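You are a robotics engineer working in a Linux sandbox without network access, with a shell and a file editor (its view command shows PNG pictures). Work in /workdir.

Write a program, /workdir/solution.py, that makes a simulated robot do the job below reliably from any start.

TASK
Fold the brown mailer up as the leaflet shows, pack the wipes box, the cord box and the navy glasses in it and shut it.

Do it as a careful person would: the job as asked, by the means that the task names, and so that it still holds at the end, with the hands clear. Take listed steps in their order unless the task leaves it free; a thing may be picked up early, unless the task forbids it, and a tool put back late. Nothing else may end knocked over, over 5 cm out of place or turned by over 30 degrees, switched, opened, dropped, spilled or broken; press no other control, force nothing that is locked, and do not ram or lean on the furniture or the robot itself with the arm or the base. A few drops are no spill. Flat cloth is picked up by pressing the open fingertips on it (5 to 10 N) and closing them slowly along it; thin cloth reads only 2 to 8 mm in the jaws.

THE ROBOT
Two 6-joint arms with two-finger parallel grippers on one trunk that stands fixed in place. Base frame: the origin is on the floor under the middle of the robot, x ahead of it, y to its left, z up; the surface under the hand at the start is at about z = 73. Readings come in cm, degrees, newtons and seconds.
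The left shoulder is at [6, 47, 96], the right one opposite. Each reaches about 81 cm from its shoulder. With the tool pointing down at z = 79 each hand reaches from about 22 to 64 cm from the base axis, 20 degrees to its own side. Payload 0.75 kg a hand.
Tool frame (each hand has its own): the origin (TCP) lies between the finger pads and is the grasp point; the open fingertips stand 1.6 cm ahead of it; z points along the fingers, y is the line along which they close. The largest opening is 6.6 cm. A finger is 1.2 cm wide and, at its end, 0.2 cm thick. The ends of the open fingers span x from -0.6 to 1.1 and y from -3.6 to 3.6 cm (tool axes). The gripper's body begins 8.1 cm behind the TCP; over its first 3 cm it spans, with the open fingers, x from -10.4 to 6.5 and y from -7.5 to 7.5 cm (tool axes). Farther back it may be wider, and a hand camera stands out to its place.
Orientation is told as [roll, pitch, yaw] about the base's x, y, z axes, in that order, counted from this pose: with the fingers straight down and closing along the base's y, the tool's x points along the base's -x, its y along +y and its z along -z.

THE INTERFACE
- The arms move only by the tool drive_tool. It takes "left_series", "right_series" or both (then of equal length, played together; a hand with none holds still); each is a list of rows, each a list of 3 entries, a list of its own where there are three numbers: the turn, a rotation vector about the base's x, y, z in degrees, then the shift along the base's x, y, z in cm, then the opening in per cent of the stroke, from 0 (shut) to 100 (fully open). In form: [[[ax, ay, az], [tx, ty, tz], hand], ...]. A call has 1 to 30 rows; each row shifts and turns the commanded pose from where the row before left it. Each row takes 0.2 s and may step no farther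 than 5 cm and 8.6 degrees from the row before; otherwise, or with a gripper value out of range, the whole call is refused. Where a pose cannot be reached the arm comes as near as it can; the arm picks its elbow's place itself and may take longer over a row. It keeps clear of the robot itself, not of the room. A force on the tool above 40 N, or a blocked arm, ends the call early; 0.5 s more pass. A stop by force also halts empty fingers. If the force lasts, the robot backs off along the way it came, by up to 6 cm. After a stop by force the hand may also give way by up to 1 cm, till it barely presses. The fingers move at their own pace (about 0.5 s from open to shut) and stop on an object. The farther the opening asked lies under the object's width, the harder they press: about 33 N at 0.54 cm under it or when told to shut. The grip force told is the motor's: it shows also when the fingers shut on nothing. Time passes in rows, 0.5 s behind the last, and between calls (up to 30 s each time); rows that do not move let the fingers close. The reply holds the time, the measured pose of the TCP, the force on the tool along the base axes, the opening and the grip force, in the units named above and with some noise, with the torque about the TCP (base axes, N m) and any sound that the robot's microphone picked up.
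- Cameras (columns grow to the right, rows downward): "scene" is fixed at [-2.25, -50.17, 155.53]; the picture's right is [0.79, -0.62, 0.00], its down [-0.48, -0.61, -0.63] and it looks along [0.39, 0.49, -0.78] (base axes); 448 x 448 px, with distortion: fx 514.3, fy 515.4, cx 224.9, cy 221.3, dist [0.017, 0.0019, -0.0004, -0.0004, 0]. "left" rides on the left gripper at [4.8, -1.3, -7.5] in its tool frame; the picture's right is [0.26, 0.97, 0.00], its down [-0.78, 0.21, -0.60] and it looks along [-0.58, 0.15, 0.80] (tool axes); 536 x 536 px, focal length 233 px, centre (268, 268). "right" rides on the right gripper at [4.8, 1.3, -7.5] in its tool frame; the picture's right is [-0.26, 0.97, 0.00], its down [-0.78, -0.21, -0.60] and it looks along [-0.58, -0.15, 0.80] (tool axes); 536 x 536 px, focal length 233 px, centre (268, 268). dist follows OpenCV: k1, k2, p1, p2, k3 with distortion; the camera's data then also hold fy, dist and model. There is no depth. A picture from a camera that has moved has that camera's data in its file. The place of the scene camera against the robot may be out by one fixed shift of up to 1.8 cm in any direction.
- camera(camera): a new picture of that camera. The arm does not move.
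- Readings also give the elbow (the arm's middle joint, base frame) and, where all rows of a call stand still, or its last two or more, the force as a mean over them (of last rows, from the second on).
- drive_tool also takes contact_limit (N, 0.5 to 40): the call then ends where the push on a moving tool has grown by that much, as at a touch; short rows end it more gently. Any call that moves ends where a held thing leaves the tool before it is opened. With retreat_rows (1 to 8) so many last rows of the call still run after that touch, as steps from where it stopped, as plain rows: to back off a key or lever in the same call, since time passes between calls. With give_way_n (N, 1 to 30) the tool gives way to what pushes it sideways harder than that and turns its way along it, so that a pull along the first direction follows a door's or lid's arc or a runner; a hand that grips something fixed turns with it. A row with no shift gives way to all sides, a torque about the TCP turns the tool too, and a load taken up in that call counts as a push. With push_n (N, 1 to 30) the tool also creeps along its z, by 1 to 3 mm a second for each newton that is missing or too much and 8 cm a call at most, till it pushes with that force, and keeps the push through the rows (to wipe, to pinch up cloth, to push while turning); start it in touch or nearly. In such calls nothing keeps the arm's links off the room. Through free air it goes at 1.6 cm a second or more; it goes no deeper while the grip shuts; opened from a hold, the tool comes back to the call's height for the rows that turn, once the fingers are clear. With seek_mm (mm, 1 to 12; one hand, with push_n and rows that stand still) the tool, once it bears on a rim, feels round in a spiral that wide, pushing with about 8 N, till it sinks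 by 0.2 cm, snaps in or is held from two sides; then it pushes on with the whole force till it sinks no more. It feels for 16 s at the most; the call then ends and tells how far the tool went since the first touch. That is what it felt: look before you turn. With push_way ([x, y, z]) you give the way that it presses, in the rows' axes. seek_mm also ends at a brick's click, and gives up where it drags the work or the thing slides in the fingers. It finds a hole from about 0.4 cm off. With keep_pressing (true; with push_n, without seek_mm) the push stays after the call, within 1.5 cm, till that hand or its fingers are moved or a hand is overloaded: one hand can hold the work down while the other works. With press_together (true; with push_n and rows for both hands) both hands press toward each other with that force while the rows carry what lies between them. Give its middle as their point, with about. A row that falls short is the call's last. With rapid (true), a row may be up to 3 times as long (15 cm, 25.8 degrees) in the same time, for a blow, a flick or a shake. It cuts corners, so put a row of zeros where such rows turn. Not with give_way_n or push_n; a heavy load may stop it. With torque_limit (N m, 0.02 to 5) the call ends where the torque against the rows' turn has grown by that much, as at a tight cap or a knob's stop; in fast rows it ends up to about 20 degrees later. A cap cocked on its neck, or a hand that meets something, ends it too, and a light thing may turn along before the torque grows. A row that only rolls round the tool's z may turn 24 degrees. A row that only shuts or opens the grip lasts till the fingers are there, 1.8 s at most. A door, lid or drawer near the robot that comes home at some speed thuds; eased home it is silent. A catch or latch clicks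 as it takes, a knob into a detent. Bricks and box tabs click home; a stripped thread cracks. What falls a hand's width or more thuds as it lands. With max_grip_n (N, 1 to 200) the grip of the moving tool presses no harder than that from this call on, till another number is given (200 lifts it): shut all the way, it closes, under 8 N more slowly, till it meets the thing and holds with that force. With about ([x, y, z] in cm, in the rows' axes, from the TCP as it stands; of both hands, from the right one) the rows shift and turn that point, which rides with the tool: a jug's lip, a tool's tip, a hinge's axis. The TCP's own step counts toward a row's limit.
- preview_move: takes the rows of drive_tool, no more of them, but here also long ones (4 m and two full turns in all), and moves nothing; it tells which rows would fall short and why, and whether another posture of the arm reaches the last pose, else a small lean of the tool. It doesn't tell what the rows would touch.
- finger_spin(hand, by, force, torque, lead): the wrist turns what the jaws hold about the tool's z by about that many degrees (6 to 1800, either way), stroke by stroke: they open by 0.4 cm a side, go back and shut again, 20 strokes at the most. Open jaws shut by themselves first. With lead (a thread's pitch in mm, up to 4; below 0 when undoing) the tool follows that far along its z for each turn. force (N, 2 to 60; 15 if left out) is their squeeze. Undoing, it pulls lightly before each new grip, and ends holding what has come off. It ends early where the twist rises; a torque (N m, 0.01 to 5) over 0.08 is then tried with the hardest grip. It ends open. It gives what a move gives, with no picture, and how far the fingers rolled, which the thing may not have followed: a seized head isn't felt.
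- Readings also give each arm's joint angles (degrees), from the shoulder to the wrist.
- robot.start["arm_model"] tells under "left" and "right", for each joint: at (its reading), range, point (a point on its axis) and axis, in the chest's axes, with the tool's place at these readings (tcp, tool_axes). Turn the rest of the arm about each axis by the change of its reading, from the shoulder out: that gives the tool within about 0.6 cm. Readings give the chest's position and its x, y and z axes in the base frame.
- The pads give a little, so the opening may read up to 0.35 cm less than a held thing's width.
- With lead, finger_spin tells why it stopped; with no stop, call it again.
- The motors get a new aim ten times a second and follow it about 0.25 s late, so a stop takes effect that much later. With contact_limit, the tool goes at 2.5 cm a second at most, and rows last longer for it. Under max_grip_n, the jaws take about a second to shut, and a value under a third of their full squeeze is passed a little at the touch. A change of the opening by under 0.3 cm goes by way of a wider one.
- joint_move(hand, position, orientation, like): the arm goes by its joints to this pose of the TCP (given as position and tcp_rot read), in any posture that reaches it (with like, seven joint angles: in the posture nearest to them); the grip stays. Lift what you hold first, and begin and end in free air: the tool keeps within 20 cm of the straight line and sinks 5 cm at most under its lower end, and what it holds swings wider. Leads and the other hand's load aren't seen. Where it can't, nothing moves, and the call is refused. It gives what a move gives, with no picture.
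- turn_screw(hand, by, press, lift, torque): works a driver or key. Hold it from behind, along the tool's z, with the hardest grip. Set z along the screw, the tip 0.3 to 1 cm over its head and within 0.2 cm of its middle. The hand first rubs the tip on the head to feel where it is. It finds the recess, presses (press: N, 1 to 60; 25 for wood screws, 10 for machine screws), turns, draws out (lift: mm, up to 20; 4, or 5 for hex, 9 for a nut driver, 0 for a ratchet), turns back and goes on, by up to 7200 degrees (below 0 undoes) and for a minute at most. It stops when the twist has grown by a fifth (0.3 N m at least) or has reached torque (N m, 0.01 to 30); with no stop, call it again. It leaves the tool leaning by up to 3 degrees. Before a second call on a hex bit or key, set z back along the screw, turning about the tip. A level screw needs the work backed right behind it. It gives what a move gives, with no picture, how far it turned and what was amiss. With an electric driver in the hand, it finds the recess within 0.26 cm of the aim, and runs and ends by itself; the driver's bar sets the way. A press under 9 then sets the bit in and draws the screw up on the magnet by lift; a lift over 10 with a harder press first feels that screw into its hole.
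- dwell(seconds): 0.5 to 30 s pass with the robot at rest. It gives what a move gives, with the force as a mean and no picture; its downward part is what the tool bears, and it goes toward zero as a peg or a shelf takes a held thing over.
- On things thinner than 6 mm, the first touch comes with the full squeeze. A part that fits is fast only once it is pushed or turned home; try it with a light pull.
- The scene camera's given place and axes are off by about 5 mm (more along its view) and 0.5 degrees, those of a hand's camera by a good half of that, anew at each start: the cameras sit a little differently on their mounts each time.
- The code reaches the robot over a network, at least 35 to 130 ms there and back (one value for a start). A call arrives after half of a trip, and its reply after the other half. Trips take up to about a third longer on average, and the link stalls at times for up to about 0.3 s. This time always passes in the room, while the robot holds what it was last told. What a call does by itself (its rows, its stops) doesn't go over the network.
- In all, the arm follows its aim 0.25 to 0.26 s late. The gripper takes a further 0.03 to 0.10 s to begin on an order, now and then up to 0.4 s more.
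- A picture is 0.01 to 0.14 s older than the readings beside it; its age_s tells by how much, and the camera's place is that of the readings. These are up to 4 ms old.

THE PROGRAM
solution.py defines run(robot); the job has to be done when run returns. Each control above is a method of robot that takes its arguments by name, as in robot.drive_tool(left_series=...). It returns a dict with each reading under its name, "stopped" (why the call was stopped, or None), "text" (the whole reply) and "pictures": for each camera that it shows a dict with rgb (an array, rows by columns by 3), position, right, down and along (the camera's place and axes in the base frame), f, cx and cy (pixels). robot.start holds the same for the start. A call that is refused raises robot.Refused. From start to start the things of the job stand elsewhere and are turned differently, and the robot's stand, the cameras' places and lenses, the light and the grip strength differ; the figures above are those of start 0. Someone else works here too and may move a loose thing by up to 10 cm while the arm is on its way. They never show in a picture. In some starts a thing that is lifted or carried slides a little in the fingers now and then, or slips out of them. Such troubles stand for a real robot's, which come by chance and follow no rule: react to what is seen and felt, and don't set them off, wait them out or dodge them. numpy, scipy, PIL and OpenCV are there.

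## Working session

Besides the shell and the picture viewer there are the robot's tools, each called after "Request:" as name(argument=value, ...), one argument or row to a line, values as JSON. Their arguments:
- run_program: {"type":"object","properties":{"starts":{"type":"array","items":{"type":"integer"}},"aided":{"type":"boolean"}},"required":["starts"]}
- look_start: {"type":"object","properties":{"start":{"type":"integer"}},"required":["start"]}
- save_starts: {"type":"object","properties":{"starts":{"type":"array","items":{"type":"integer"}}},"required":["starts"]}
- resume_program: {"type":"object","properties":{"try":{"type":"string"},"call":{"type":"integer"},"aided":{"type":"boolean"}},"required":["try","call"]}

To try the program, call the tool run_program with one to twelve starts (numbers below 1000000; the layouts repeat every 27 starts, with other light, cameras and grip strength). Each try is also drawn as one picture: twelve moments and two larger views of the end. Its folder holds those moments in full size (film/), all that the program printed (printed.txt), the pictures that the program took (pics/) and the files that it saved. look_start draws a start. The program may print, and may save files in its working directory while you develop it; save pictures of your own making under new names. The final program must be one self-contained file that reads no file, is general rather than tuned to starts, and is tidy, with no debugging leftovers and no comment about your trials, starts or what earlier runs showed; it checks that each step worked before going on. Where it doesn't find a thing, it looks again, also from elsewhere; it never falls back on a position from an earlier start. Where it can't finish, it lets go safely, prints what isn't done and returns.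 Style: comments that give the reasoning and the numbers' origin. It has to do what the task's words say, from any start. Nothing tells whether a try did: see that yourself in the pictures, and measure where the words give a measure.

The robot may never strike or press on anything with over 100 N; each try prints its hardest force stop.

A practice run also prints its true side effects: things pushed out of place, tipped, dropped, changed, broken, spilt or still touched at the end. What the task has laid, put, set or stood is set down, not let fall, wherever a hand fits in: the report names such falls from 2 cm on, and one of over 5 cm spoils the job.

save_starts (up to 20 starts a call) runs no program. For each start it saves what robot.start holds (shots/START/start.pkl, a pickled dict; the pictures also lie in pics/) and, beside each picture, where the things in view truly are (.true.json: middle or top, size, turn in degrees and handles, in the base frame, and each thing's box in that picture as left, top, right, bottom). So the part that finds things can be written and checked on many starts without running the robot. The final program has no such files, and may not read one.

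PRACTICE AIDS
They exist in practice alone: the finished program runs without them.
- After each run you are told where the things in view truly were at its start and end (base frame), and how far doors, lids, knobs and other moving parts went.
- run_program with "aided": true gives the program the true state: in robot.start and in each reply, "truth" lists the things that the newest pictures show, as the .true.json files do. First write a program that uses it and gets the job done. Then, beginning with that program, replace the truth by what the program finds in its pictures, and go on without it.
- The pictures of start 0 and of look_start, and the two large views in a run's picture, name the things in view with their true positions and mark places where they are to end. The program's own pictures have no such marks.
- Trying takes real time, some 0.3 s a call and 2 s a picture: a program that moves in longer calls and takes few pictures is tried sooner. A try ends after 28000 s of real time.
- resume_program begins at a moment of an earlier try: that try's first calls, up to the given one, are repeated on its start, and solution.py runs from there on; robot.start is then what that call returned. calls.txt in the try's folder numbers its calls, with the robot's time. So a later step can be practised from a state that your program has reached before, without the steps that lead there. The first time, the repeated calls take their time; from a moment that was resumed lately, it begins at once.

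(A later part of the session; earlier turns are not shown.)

```bash
cd /workdir && ./r 78_49 '== pack' 70 200; echo; ./r 78_36 'spot' 40 200; echo; ./r 78_44 '== pack.*glasses' 30 200
```

```text
411 == pack('wipes box',) 0 t836 |
  414 wipes box at [ 50.8 -23.4] 58 err [-0.21 -0.08] 1
416 hover True [0.4 0.4]: |
  416 wipes box at [ 51.2 -23. ] 56 err [0.19 0.32] -1
420 hover True [-0.2 -0.4]: |
  420 wipes box at [ 51.2 -23. ] 56 err [0.19 0.32] -1
424 grip: r p[12.2 -23.6 0.4] e[-0.2 -0.1 -0.2] F[2 1 0] g4.91 |
428 look fit0.82 err(0.0,-0.1,0) tR-5 iR+5: |
432 set: r p[0.4 -2.7 1.3] e[0.1 0.4 0.5] F[0 -1 1] g4.91 |
442 look fit0.86 err(-0.1,-0.1,-0) tR-5 iR+5: |
442 == pack('cord box',) 0 t886 |
  445 cord box at [55.  27.2] 142 err [ 0.21 -0.26] -2
447 hover True [0.2 -0.2]: |
  447 cord box at [55.2 27. ] 146 err [ 0.41 -0.46] 2
451 hover True [0.2 0. ]: |
  451 cord box at [55.2 27. ] 146 err [ 0.41 -0.46] 2
457 grip: l p[16.8 26.4 0.5] e[-0.2 -0.1 -0. ] F[3 -1 0] g4.45 |
461 look fit0.87 err(-0.0,-0.0,-0) tR-5 iR+5: |
  # 462 ['stopped in row 1 (left hand): the held thing left the tool; the commanded pose is now the measured one']
462 !! an arm was stopped t918 l p[-2. 2.5 9.5] e[0. 0. 0.] F[0 -1 0] g0.23 r p[1.2 -17.7 21.4] e[0. 0. 0.] F[1 0 1] g6.59 |
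471 look fit0.82 err(-0.1,-0.1,-0) tR-5 iR+5: |
471 == pack('cord box',) 1 t932 |
477 look fit0.82 err(-0.1,-0.1,-0) tR-5 iR+5: |
477 == pack('navy glasses',) 0 t939 |
  480 navy glasses at [ 37.4 -29.6] 352 err [-0.19 -0.12] 0
482 hover True [0. 0.]: |
  482 navy glasses at [ 37.4 -29.6] 352 err [-0.19 -0.12] 0
484 hover False [0. 0.]: |
  484 navy glasses at [ 37.4 -29.6] 352 err [-0.19 -0.12] 0
487 grip: r p[2. -30.3 0.8] e[0.1 0.2 -0.1] F[-1 -1 1] g4.49 |
491 look fit0.71 err(-0.2,-0.1,-0) tR-5 iR+5: |
495 set: r p[0.4 -3.5 3.2] e[-0. -0.3 0.1] F[-2 -2 1] g4.52 |
505 look fit0.79 err(-0.1,-0.1,-0) tR-5 iR+5: |
505 == crease_tuck(-1,) 0 t988 |
509 pinch: l p[6.8 11.7 10.7] e[0.1 0.1 0.2] F[2 -1 4] g0.2 | M(38.6,0.4,1.7)
514 pinch: r p[9.9 -4.7 18.9] e[-0.1 -0.1 -0.3] F[-1 0 0] g0.2 | M(38.4,0.5,1.2) t=1 tilt1
515 tuck: r p[5.3 -4.6 15.9] e[0.1 -0. 0.6] F[-1 -3 1] g0.23 | M(38.3,0.5,-0.2) t=116 wL=2 tilt1
518 let go: | M(38.8,0.4,3.5) t=56 wL=-1
520 let go: |
527 look fit0.79 err(-0.1,-0.2,-0) tR-5 iR+5: |
527 == fold_wing(1, False) 0 t1032 |
531 pinch: r p[6.7 -4.6 18.7] e[0. 0. 0.] F[2 1 0] g0.2 |
534 pinch: l p[6.7 11.5 10.5] e[-0.1 -0.1 0. ] F[-1 0 0] g0.2 | wL=1 tilt1
538 let go: | M(39.0,0.5,3.0) wL=45 tilt2
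542 105: l p[6.6 8.6 11.5] e[0.3 0.5 -0. ] F[-1 4 0] g4.99 | M(39.2,0.4,3.8) wL=103 tilt2
544 clip: l p[7.1 5.6 11.4] e[0.2 0.1 0. ] F[-2 3 1] g0.66 | M(39.4,0.1,3.0) wL=172 tilt2
547 let go: | wL=97
554 look fit0.79 err(-0.1,-0.1,-0) tR-5 iR+5: |
554 == fold_wing(-1, True) 0 t1096 |
557 pinch: l p[6.6 4.6 18.6] e[0. -0. -0.1] F[1 -1 0] g0.2 |
559 pinch: r p[6.5 -11.6 10.1] e[-0.3 0. -0.3] F[3 2 0] g0.2 | M(39.1,0.1,3.8)
563 let go: | wR=45
567 105: r p[6.6 -8.6 11.6] e[0.3 -0.5 -0. ] F[-2 -4 0] g4.99 | M(39.4,0.3,3.8) l=-17 wR=100
569 clip: r p[7.3 -5.9 11.5] e[0.5 -0.4 0.2] F[-2 -4 1] g0.59 | M(39.5,0.7,3.8) wR=172 tilt1
571 let go: | M(39.3,1.2,2.0)
572 58: r p[0.7 -5.3 9.4] e[-0.2 0.2 0.3] F[-1 1 6] g0.59 | b=91 l=53
581 look fit0.85 err(-0.1,-0.0,0) tR-5 iR+5: | M(40.1,1.6,2.7) l=22 wR=103
581 == shut_lid(-1,) 0 t1168 |
584 held: l p[-1.5 8.8 7.3] e[0.2 -0.1 -0.1] F[-1 1 18] g4.64 | tL=95 iL=85
586 look fit0.87 err(-0.1,0.0,0) f+4 tL-5 iL+5 tR-5 iR+5: |
588 112: r p[-0.4 -1. 9.6] e[0.3 -0. -0.2] F[-6 -4 3] g6.12 | M(40.2,1.7,3.5) l=52 t=115 wL=99
589 entered: r p[-1.6 -1. 8.3] e[0.6 0. 0.4] F[-2 -1 6] g4.49 | M(40.5,1.8,4.9) l=65 wL=105
590 76: r p[-2.9 -1.2 7.9] e[0.6 -0.2 -0.3] F[0 1 5] g6.04 | l=82 t=96 wL=98
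592 shut: r p[-2.7 -1.2 8.1] e[0.9 -0.2 1.1] F[-3 -7 20] g5.85 |
599 look fit0.89 err(-0.1,-0.2,-0) t-6 iL+6 iR+5: | M(40.2,1.6,4.6)
599 == shut_lid(-1,) 1 t1203 |
602 shut: r p[-3.1 -0.8 8.2] e[0.7 0.2 1.3] F[-2 -4 21] g5.97 | b=87 l=87 t=90
609 look fit0.88 err(-0.1,-0.1,-0) iL+5 iR+4: | M(40.0,1.1,3.6)
609 END: |

37 spot (1, 1) cost 1.0: |
37 == move_aside('navy glasses')) 0 t50 |
  39 navy glasses at [ 47.2 -14.8] 20 err [-0.11 -0.09] -0
39 aside Place(foot=([54., -20., 73.]), yaw=65): |
43 hover True [0. 0.]: |
  43 navy glasses at [ 47.2 -14.8] 20 err [-0.11 -0.09] -0
46 hover True [0. 0.]: |
  46 navy glasses at [ 47.2 -14.8] 20 err [-0.11 -0.09] -0
49 grip: r p[14.8 -26.9 0.9] e[0.1 0. 0. ] F[-2 -2 1] g4.5 |
51 set: r p[19.8 -30.7 0.9] e[0.2 -0. 0. ] F[-2 -1 5] g4.49 |
  54 navy glasses at [ 54.2 -20.2] 64 err [-0.01 -0.12] -1
54 == lift_lid(1,) 0 t77 |
57 dragged: l p[6.1 0.4 0.4] e[0.4 0.1 -0. ] F[1 6 12] g0.0 r p[4. -23.5 0.4] e[-0.1 -0.1 0.1] F[2 3 7] g0.0 | M(31.8,1.7,-0.1)
65 look fit0.87 err(0.0,0.1,-0) : |
69 held: r p[10. 1.1 0.4] e[0. -0. 0.] F[-3 -5 25] g0.0 |
71 look fit0.90 err(-0.1,-0.0,-0) : |
73 touch: l p[18.1 8.2 0.7] e[0.1 -0.2 0.2] F[-2 1 5] g6.58 |
75 up: l p[15. 8.4 5.5] e[-0. 0.2 -0.3] F[9 1 2] g6.6 | M(31.5,1.6,1.0) l=41 wL=8
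81 look fit0.93 err(-0.0,-0.1,-0) : | l=13 wL=0
81 == raise_back(1,) 0 t137 |
83 held: r p[-1.4 -2.9 0.4] e[0.1 -0.1 0. ] F[-3 -5 23] g0.0 |
85 look fit0.92 err(-0.1,0.0,-0) : |
89 peg15: l p[23.3 6.6 4.2] e[0.3 0.5 -0.9] F[3 0 -3] g0.0 | M(31.9,1.5,-1.1) b=5 l=21
90 peg: l p[7.2 6.8 17. ] e[1.1 0.9 -0.3] F[4 2 -1] g0.0 | b=67 l=32
96 look fit0.84 err(-0.1,0.0,-0) : | b=27 l=16
96 == tip_blank(1,) 0 t165 |
100 dragged: l p[6.3 14.6 0.3] e[0.2 0.1 -0. ] F[-7 1 12] g0.0 r p[7. -15. 0.4] e[-0. 0.2 0. ] F[-7 -1 12] g0.0 | M(38.6,1.2,0.1)
108 look fit0.87 err(0.0,0.0,-0) : |
112 held: r p[-6.9 -0.4 0.4] e[0.1 -0. 0.1] F[-2 -5 24] g0.0 | b=24
114 look fit0.92 err(-0.0,-0.0,-0) : |
118 pinched: l p[8.5 6.2 17.8] e[0.6 0.5 -0.2] F[3 0 0] g0.18 | f=3 b=57 l=30 tilt3
119 tipped: l p[5. 6.2 24.3] e[0.3 0.5 -1. ] F[2 1 -5] g0.18 r p[-6.9 -0.3 0.4] e[0.1 0. 0.1] F[-3 -10 30] g0.0 | M(37.4,1.3,-0.1) f=38 b=35 l=14 oL=4 oR=4 tilt39
121 off: | M(38.4,1.3,-0.1) f=10 b=28 l=17 oR=2 tilt10
125 held: r p[2.8 -1.4 0.4] e[0. -0. 0.1] F[0 -1 26] g0.0 | M(38.2,0.9,0.1) b=26 oL=1 oR=1
127 look fit0.91 err(-0.0,-0.1,0) : |
132 look fit0.83 err(0.1,-0.1,0) : |
132 == raise_front(1,) 0 t237 |
138 135: l p[1.7 5. 5.7] e[-0.2 0. -0.2] F[-3 1 3] g6.45 | f=133
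139 flat 10: l p[3.2 5. 3.5] e[-0.2 -0. 0. ] F[-8 5 16] g6.42 | f=160 feL=-74 feR=-74
140 flat: l p[3.2 5. 3.5] e[-0.2 -0. -0. ] F[-7 4 13] g6.43 | feL=-76 feR=-76

451 == pack('navy glasses',) 0 t932 |
  454 navy glasses at [ 28.6 -29.2] 24 err [-0.01 -0.08] -0
457 hover True [0. 0.]: |
  457 navy glasses at [ 28.6 -29.2] 24 err [-0.01 -0.08] -0
459 hover False [-3.8 0.2]: |
459 !! the navy glasses is no longer where it was t949 l p[1.7 17.8 21.5] e[-0.1 0.1 -0. ] F[1 0 -1] g6.6 r p[-7.5 -30.6 3.8] e[0. 0. 0.] F[1 1 2] g6.6 |
468 look fit0.86 err(-0.1,-0.0,-0) tL-5 iL+5 tR-5 iR+5: |
468 == pack('navy glasses',) 1 t960 |
474 look fit0.85 err(-0.1,-0.0,-0) tL-5 iL+5 tR-5 iR+5: |
  477 navy glasses at [ 22.8 -28.8] 16 err [-0.11  0.05] -1
479 hover True [0. -0.2]: |
  479 navy glasses at [ 22.8 -29. ] 18 err [-0.11 -0.15] 1
482 hover True [0. 0.]: |
  482 navy glasses at [ 22.8 -29. ] 18 err [-0.11 -0.15] 1
487 grip: r p[-13.1 -30.5 0.9] e[0.1 0.1 0. ] F[0 0 -1] g4.52 |
491 look fit0.81 err(0.0,-0.1,0) tL-5 iL+5: | M(47.5,14.2,-19.8)
491 !! the mailer has been pushed away t996 l p[-9.2 3.3 21.4] e[-0.2 0. -0. ] F[1 0 0] g6.6 r p[-5.3 -17.1 9.4] e[0. 0. 0.] F[-1 -5 0] g4.5 |
  route risk 41 right
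502 look fit0.85 err(-0.0,0.0,-0) tL-5 iL+5: |
502 == pack('navy glasses',) 2 t1019 |
505 dragged: l p[-10.5 -6.4 6.1] e[-1.3 -0.5 -1.2] F[2 1 -1] g0.0 r p[-3.2 -23.8 5.2] e[-0.1 -1.1 -2.2] F[1 3 -2] g0.0 | M(40.2,9.5,6.5) tR=93 iR=87
512 look fit0.86 err(-0.0,0.0,-0) tL-4 iL+4: | M(42.2,11.4,-7.9) l=-22 wL=-1
515 dragged: l p[-6.8 -0.5 6.4] e[-1.4 -0.3 -0.9] F[1 0 1] g0.0 r p[-3. -19.4 5. ] e[-0.1 -1.5 -2.3] F[2 2 -1] g0.0 | M(40.0,7.9,2.4)
522 look fit0.85 err(-0.1,-0.0,-0) tL-5 iL+5: | M(41.3,9.2,-7.1)
525 dragged: l p[-6.2 2. 6.4] e[-1.5 -0.2 -0.9] F[2 1 4] g0.0 r p[-2.5 -17.3 4.7] e[0. -1.8 -2.6] F[1 2 -1] g0.0 | M(39.6,6.0,-2.7) tilt2
532 look fit0.87 err(-0.1,0.0,-0) tL-5 iL+5: | M(40.0,7.1,-7.5)
535 dragged: l p[-5.3 3.9 6.3] e[-1.6 -0.4 -1. ] F[2 2 4] g0.0 r p[-1. -15.6 4.4] e[0.3 -2.2 -2.9] F[1 2 -2] g0.0 | M(39.0,5.6,-4.0) tR=95 iR=85
542 look fit0.86 err(-0.1,0.0,-0) tL-5 iL+5 tR-5 iR+5: | M(39.1,6.5,-6.6) f=88
548 look fit0.87 err(-0.1,-0.0,-0) tL-5 iL+5 tR-5 iR+5: |
  551 navy glasses at [ 22.8 -29.2] 18 err [-0.21 -0.06] -0
```

```bash
cd /workdir && ./r 78_36 '== pack' 30 200; cat dev/v0.py; cat dev/dry2.py; cat dev/s28.py
```

```text
380 == pack('wipes box',) 0 t800 |
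  382 wipes box at [ 63.6 -21.4] 92 err [0.26 0.12] 1
  384 wipes box at [ 63.4 -21.2] 92 err [0.06 0.32] 1
384 !! there is no room for the wipes box t807 l p[1.9 17.6 21.1] e[-0.2 0. -0.1] F[2 -1 -1] g6.6 r p[19.4 -25.9 18.3] e[0. 0. 0.] F[0 -1 0] g6.59 |
392 look fit0.85 err(-0.0,-0.0,-0) tL-4 iL+5 tR-4 iR+13: |
392 == pack('wipes box',) 1 t817 |
398 look fit0.85 err(-0.0,-0.0,-0) tL-4 iL+5 tR-4 iR+13: |
  400 wipes box at [ 63.4 -21.4] 92 err [0.06 0.12] 1
  402 wipes box at [ 63.4 -21.2] 92 err [0.06 0.32] 1
402 !! there is no room for the wipes box t831 l p[1.7 17.3 21.5] e[-0.1 0.1 -0. ] F[2 0 -1] g6.6 r p[19.5 -25.7 18.2] e[0. 0. 0.] F[-1 1 -1] g6.59 |
410 look fit0.86 err(-0.0,-0.0,-0) tL-4 iL+5 tR-4 iR+13: |
410 == pack('wipes box',) 2 t841 |
416 look fit0.85 err(-0.0,-0.0,-0) tL-4 iL+5 tR-4 iR+13: |
  418 wipes box at [ 63.4 -21.4] 92 err [0.06 0.12] 1
  420 wipes box at [ 63.2 -21.4] 90 err [-0.14  0.12] -1
420 !! there is no room for the wipes box t855 l p[1.6 17.5 21.3] e[-0.1 0.1 -0.1] F[2 -1 0] g6.6 r p[19.5 -25.8 18.3] e[0. 0. 0.] F[-1 0 -2] g6.59 |
428 look fit0.85 err(-0.0,0.0,-0) tL-4 iL+5 tR-4 iR+13: |
428 == pack('wipes box',) 3 t865 |
434 look fit0.86 err(-0.0,0.0,-0) tL-4 iL+5 tR-4 iR+13: |
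  436 wipes box at [ 63.4 -21.4] 92 err [0.06 0.12] 1
  438 wipes box at [ 63.4 -21.4] 92 err [0.06 0.12] 1
438 !! there is no room for the wipes box t879 l p[1.5 17.6 21.2] e[-0.1 0.1 -0. ] F[1 -1 0] g6.6 r p[19.4 -26. 18. ] e[0. 0. 0.] F[3 1 0] g6.59 |
446 look fit0.85 err(0.0,0.0,-0) tL-4 iL+5 tR-4 iR+13: |
446 ABORT the step 'pack' failed 4 times: |
import sys,glob,pickle,zlib,os
exec(''.join(open(f).read() for f in sorted(glob.glob('/workdir/src/[a-c]_*.py'))))
exec(open('/workdir/dev/tr.py').read())
np.set_printoptions(precision=2,suppress=True,linewidth=200)
from PIL import Image
def rundir(run): return sorted(glob.glob('/workdir/runs/%03d_start%s'%(int(str(run).split('_')[0]),(str(run)+'_*').split('_')[1])))[0]
def runs(n): return ['%d_%s'%(n,d.split('start')[1]) for d in sorted(glob.glob('/workdir/runs/%03d_start*'%n),key=lambda d:int(d.split('start')[1]))]
def load(run): return pickle.load(open(rundir(run)+'/log.pkl','rb'))
def grid(ims,cols):
    ims=list(ims)
    while len(ims)%cols: ims.append(ims[0]*0)
    return np.vstack([np.hstack(ims[i:i+cols]) for i in range(0,len(ims),cols)])
def save(im,n='a'): Image.fromarray(np.ascontiguousarray(np.clip(im,0,255).astype(np.uint8))).save(f'/workdir/out/{n}.png')
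LOC={}
def DEV(l): LOC.update(l)
class Run:
    def __init__(s,run):
        s.name=run; s.d=rundir(run); s.L=load(run); S=pickle.load(open(s.d+'/states.pkl','rb')); s.S=S
        b=S[max(S)]; st=pickle.loads(b if b[0]==128 else zlib.decompress(b)); s.A=st[0]
        if os.path.exists(s.d+'/looks.pkl'): s.frame,s.looks=pickle.load(open(s.d+'/looks.pkl','rb'))
        s.cams=[r['n'] for r in s.L if r['kind']=='camera']; s.by={r['n']:r for r in s.L}
        s.files=sorted(glob.glob(s.d+'/pics/*.png'),key=lambda f:int(os.path.basename(f).split('_')[0]))[-len(s.cams):]
        b=S[min(S)]
        if b[0]==128: M=pickle.loads(b)[1]; s.m=Mailer(*M['centre'][:2],M['yaw'])
        else: M=pickle.loads(zlib.decompress(b))[1]; s.m=M and Mailer(*M)
    def view(s,n):
        r=s.by[n]; name,p=next(iter(r['pictures'].items())); k=1 if name=='left' else -1
        last=next(s.by[i] for i in range(n,-1,-1) if s.by[i]['kind']!='camera'); arms={j:Arm(j,last) for j in SIDES}
        for j in SIDES:
            for a in('miscount','askew','grey'): setattr(arms[j],a,s.A[j][a])
        if p['rgb'] is None: p=dict(p,rgb=np.array(Image.open(s.files[s.cams.index(n)]))[...,:3])
        v=View(arms[k],p,arms[-k]); v.n=n; v.raw=p['rgb']; v.truth={q['name']:q for q in r.get('truth') or []}; return v
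    def places(s,upto=40):
        T={}
        for r in s.L[:upto]: T.update({q['name']:q for q in r.get('truth') or []})
        T0={}
        for r in s.L[:24]: T0.update({q['name']:q for q in r.get('truth') or []})
        t=true_mailer(T0); R=rot_z(s.m.yaw-t.yaw)
        return {n:Place(R@(vec(*q['centre'][:2],73)-t.centre)+s.m.centre,q['yaw']+s.m.yaw-t.yaw) for n,q in T.items() if 'yaw' in q and 'centre' in q},T
S66=['66_%d'%s for s in (0,3,4,6,9,10,11,13,17,20,24,26)]
# whole job with a perfect robot. python3 dev/dry2.py y0 [verbose steps]
exec(open('/workdir/dev/chk.py').read())
exec(''.join(open(f).read() for f in sorted(glob.glob('/workdir/src/[cd]_*.py'))))
import time,re,pickle
Y0=float(sys.argv[1]); VERB=sys.argv[2:]; TAG=['']; LOW={}; LO={}; FX={}; ROWS=[0]
class FakeRig:
    def __init__(s,robot):
        s.arms={}; s.loads={}; s.clicks=0
        for k in SIDES:
            a=s.arms[k]=Arm.__new__(Arm); a.side=k; a.name=NAME[k]; a.miscount=np.zeros(6); a.force=np.zeros(3); a.opening=4.5
            a.pose=lambda a=a:a.goal; a.goal=Mailer(0,0,0).pose(k,(36,27,17),aim(0,80),STROKE)
    def move(s,paths,pace=3,turn_pace=7,rest=0,**kw):
        paths={k:[p] if isinstance(p,Pose) else p for k,p in paths.items()}; ROWS[0]+=3+rest
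        for i in range(max(map(len,paths.values()))):
            n=1
            for k,p in paths.items():
                a=s.arms[k]; g=p[min(i,len(p)-1)]; c=int(max(np.linalg.norm(g.tip-a.goal.tip)/pace,a.swing(a.goal,g)/turn_pace))+1; n=max(n,c)
                for sh in np.linspace(0,1,min(c,6)+1)[1:]:
                    j=a.joints_for(a.between(a.goal,g,sh)); t=np.r_[j-JOINT_LOW,JOINT_HIGH-j,j[2]-14,j[4]-14]
                    if t.min()<LO.get(TAG[0],(2,))[0]: LO[TAG[0]]=(round(t.min()),NAME[k][0]+'123456123456ew'[t.argmin()],str(((g.tip-job.mailer.centre)).round()))
                    h=hand_points(k,a.between(a.goal,g,sh)); LOW.setdefault(TAG[0],[]).append(h[h[:,2]<76.2]); f=h[:,0]-.5*(h[:,2]-73); FX[TAG[0]]=max(FX.get(TAG[0],(0,)),(round(f.max(),1),str(h[f.argmax()].round())))
                if pace<1.1 and a.swing(a.goal,g)>60: print("SWING",TAG[0],round(a.swing(a.goal,g)))
                a.goal=g
            ROWS[0]+=n
            if any(v in TAG[0] for v in VERB):
                import io,contextlib
                b=io.StringIO()
                with contextlib.redirect_stdout(b): chk(str((s.arms[next(iter(paths))].goal.tip-job.mailer.centre).round(1)),job.mailer,{k:a.goal for k,a in s.arms.items()})
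                l=b.getvalue(); bad=[m[0] for m in re.finditer(r'[\w+-]+/[a-z ]+=(-?[\d.]+)',l) if float(m[1])<(.5 if not m[0].startswith('fin') else -0.2)]+[m[0] for m in re.finditer(r'hands ([\d.]+) \S+',l) if float(m[1])<2]
                if bad: print('   ',l.split(':')[0],*bad)
        return True
    def place(s,paths,within=0,**kw): ROWS[0]+=4*(within<.5); return s.move(paths,**kw)
Rig=FakeRig
def rep(t,*a):
    if t.startswith('=='): TAG[0]=re.sub(r'Thing\(name=|, size.*?berth.*?\)\)','',t[3:])[:28]
    if any(v in TAG[0] for v in VERB): print('--',t[:40])
def DEV_ROUTE(l):
    if l['least']>3: print('route',TAG[0],NAME[l['side']],round(l['least'],1),[i for i,w in enumerate(l['ways']) if w is l['best']],(l['start'].tip-job.mailer.centre).round(),(l['end'].tip-job.mailer.centre).round(),'clear',round(job.clearance(l['side'],l['start']),1),round(job.clearance(l['side'],l['end']),1))
DEV_THING=lambda *a:0
track=lambda v,m,*b,**k:m
spot_thing=lambda v,t:(1,job.places[t])
Job.view=lambda s,k:None
Job.is_packed=lambda s,t,v:s.places.pop(t)
job=Job(None); job.mailer=Mailer(28,-13,33); t0=time.time()
job.places={WIPES:Place(vec(54,-24,73),100),CORD:Place(vec(54,26,73),20),GLASSES:Place(vec(34,-33,73),10)}
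if "retry" in VERB:
    job.mailer=Mailer(38.5,Y0,0,{"front":88,"back":88,"lid":-18,**{(w+" ear",s):90 for w in("front","back") for s in SIDES},**dict(zip(strip(1),(52,41,68)))}); job.seated=set(); TAG[0]="retry"; job.roll_side(1,1); job.mailer=job.mailer.folded({"front":75,"back":77,**dict.fromkeys(strip(1),0)}); print("walls"); job.right_wall(1,"front",0); job.right_wall(1,"back",0); print(LO); sys.exit()
job.fold_tray(Y0,1 if Y0>=-2 else -1); job.holds={}; job.look()
for thing in THINGS: job.until(lambda _: thing not in job.places, job.pack, thing)
job.shut()
for k,v in LO.items(): print('slack',k,*v)
print('fx',*[f'{k} {v[0]} {v[1]};' for k,v in FX.items() if v[0]>54])
pickle.dump(LOW,open('/workdir/out/low.pkl','wb'))
print('sim s',ROWS[0]*.2,'cpu',time.time()-t0)
import sys
sys.argv=['x','0']
src=open('/workdir/dev/dry2.py').read(); exec(src[:src.index('job=Job(None)')])
rng=np.random.default_rng(1)
REC=[]
def move(s,paths,pace=3,turn_pace=7,rest=0,**kw):
    for k,p in paths.items():
        a=s.arms[k]
        for g in ([p] if isinstance(p,Pose) else p):
            c=int(max(np.linalg.norm(g.tip-a.goal.tip)/1.5,a.swing(a.goal,g)/7))+1
            for sh in np.linspace(0,1,c+1)[1:]:
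                q=a.between(a.goal,g,sh)
                if pace>=1.5:
                    h=hand_points(k,q)
                    if k in s.loads:
                        L=s.loads[k]@q.axes.T+q.tip; up=(q.axes@job.source.axes.T)[2,2]
                        REC.append((job.mailer.distance(L),job.mailer.distance(h),-np.degrees(np.arccos(min(up,1))),a.slack(q),-(h[:,0]-.5*(h[:,2]-73)).max()))
                    else: REC.append((9,job.mailer.distance(h) if q.tip[2]>81.4 or abs(q.tip[1]-job.mailer.centre[1])>9 else 9,0,a.slack(q),-(h[:,0]-.5*(h[:,2]-73)).max()))
            a.goal=g
    return True
FakeRig.move=move
DEV_ROUTE=lambda l:0
n=0
for i in range(150):
    job=Job(None); y0=rng.uniform(-6,6); job.mailer=Mailer(38.5,y0,rng.uniform(-4,4),OPEN_TRAY); job.look()
    t=THINGS[i%3]; sd=1 if t is CORD else -1
    pl=Place(vec(rng.uniform(27,56) if t is GLASSES else rng.uniform(40,64),y0+sd*rng.uniform(15,38),73),rng.uniform(-70,70) if t is GLASSES else rng.uniform(0,180))
    if job.mailer.distance(skin([corners_of(t,pl)]))<2: continue
    job.places={t:pl}; g=job.best_grip(t,pl,job.mailer)
    if not g:
        if t is GLASSES: print('no grip',t.name,pl.foot[:2].round(),round(pl.yaw),round(y0))
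        continue
    for a in job.arms.values(): a.opening=t.size[1]-.2
    REC.clear(); job.pack(t,0); m=np.min(REC,0); n+=1
    if m[0]<1 or m[1]<.5 or m[2]<-25 or m[3]<0 or m[4]<-62: print(t.name,pl.foot[:2].round(),round(pl.yaw),round(y0),'load,hand,tilt,slack,ahead',m.round(1))
print(n)
```

```bash
cd /workdir; grep -l push_n dev/*.py | head; grep -h "held thing left" runs/07[5-8]*/rep.txt | wc -l; for f in runs/07[5-8]*/rep.txt; do awk -v f=$f '/== /{s=$0} /held thing left/{ if (s ~ /pack|aside/) print f, s, $0}' $f | cut -c1-130; done
```

```text
9
runs/075_start28/rep.txt 388 == pack('wipes box',) 0 t839 |   # 412 ['stopped in row 11 (right hand): the held thing left the tool
runs/076_start39/rep.txt 391 == pack('cord box',) 0 t838 |   # 411 ['stopped in row 11 (left hand): the held thing left the tool; 
runs/076_start39/rep.txt 427 == pack('navy glasses',) 0 t900 |   # 441 ['stopped in row 5 (right hand): the held thing left the to
runs/078_start44/rep.txt 502 == pack('navy glasses',) 2 t1019 |   # 566 ['stopped in row 26 (right hand): the held thing left the 
runs/078_start49/rep.txt 442 == pack('cord box',) 0 t886 |   # 462 ['stopped in row 1 (left hand): the held thing left the tool; t
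```

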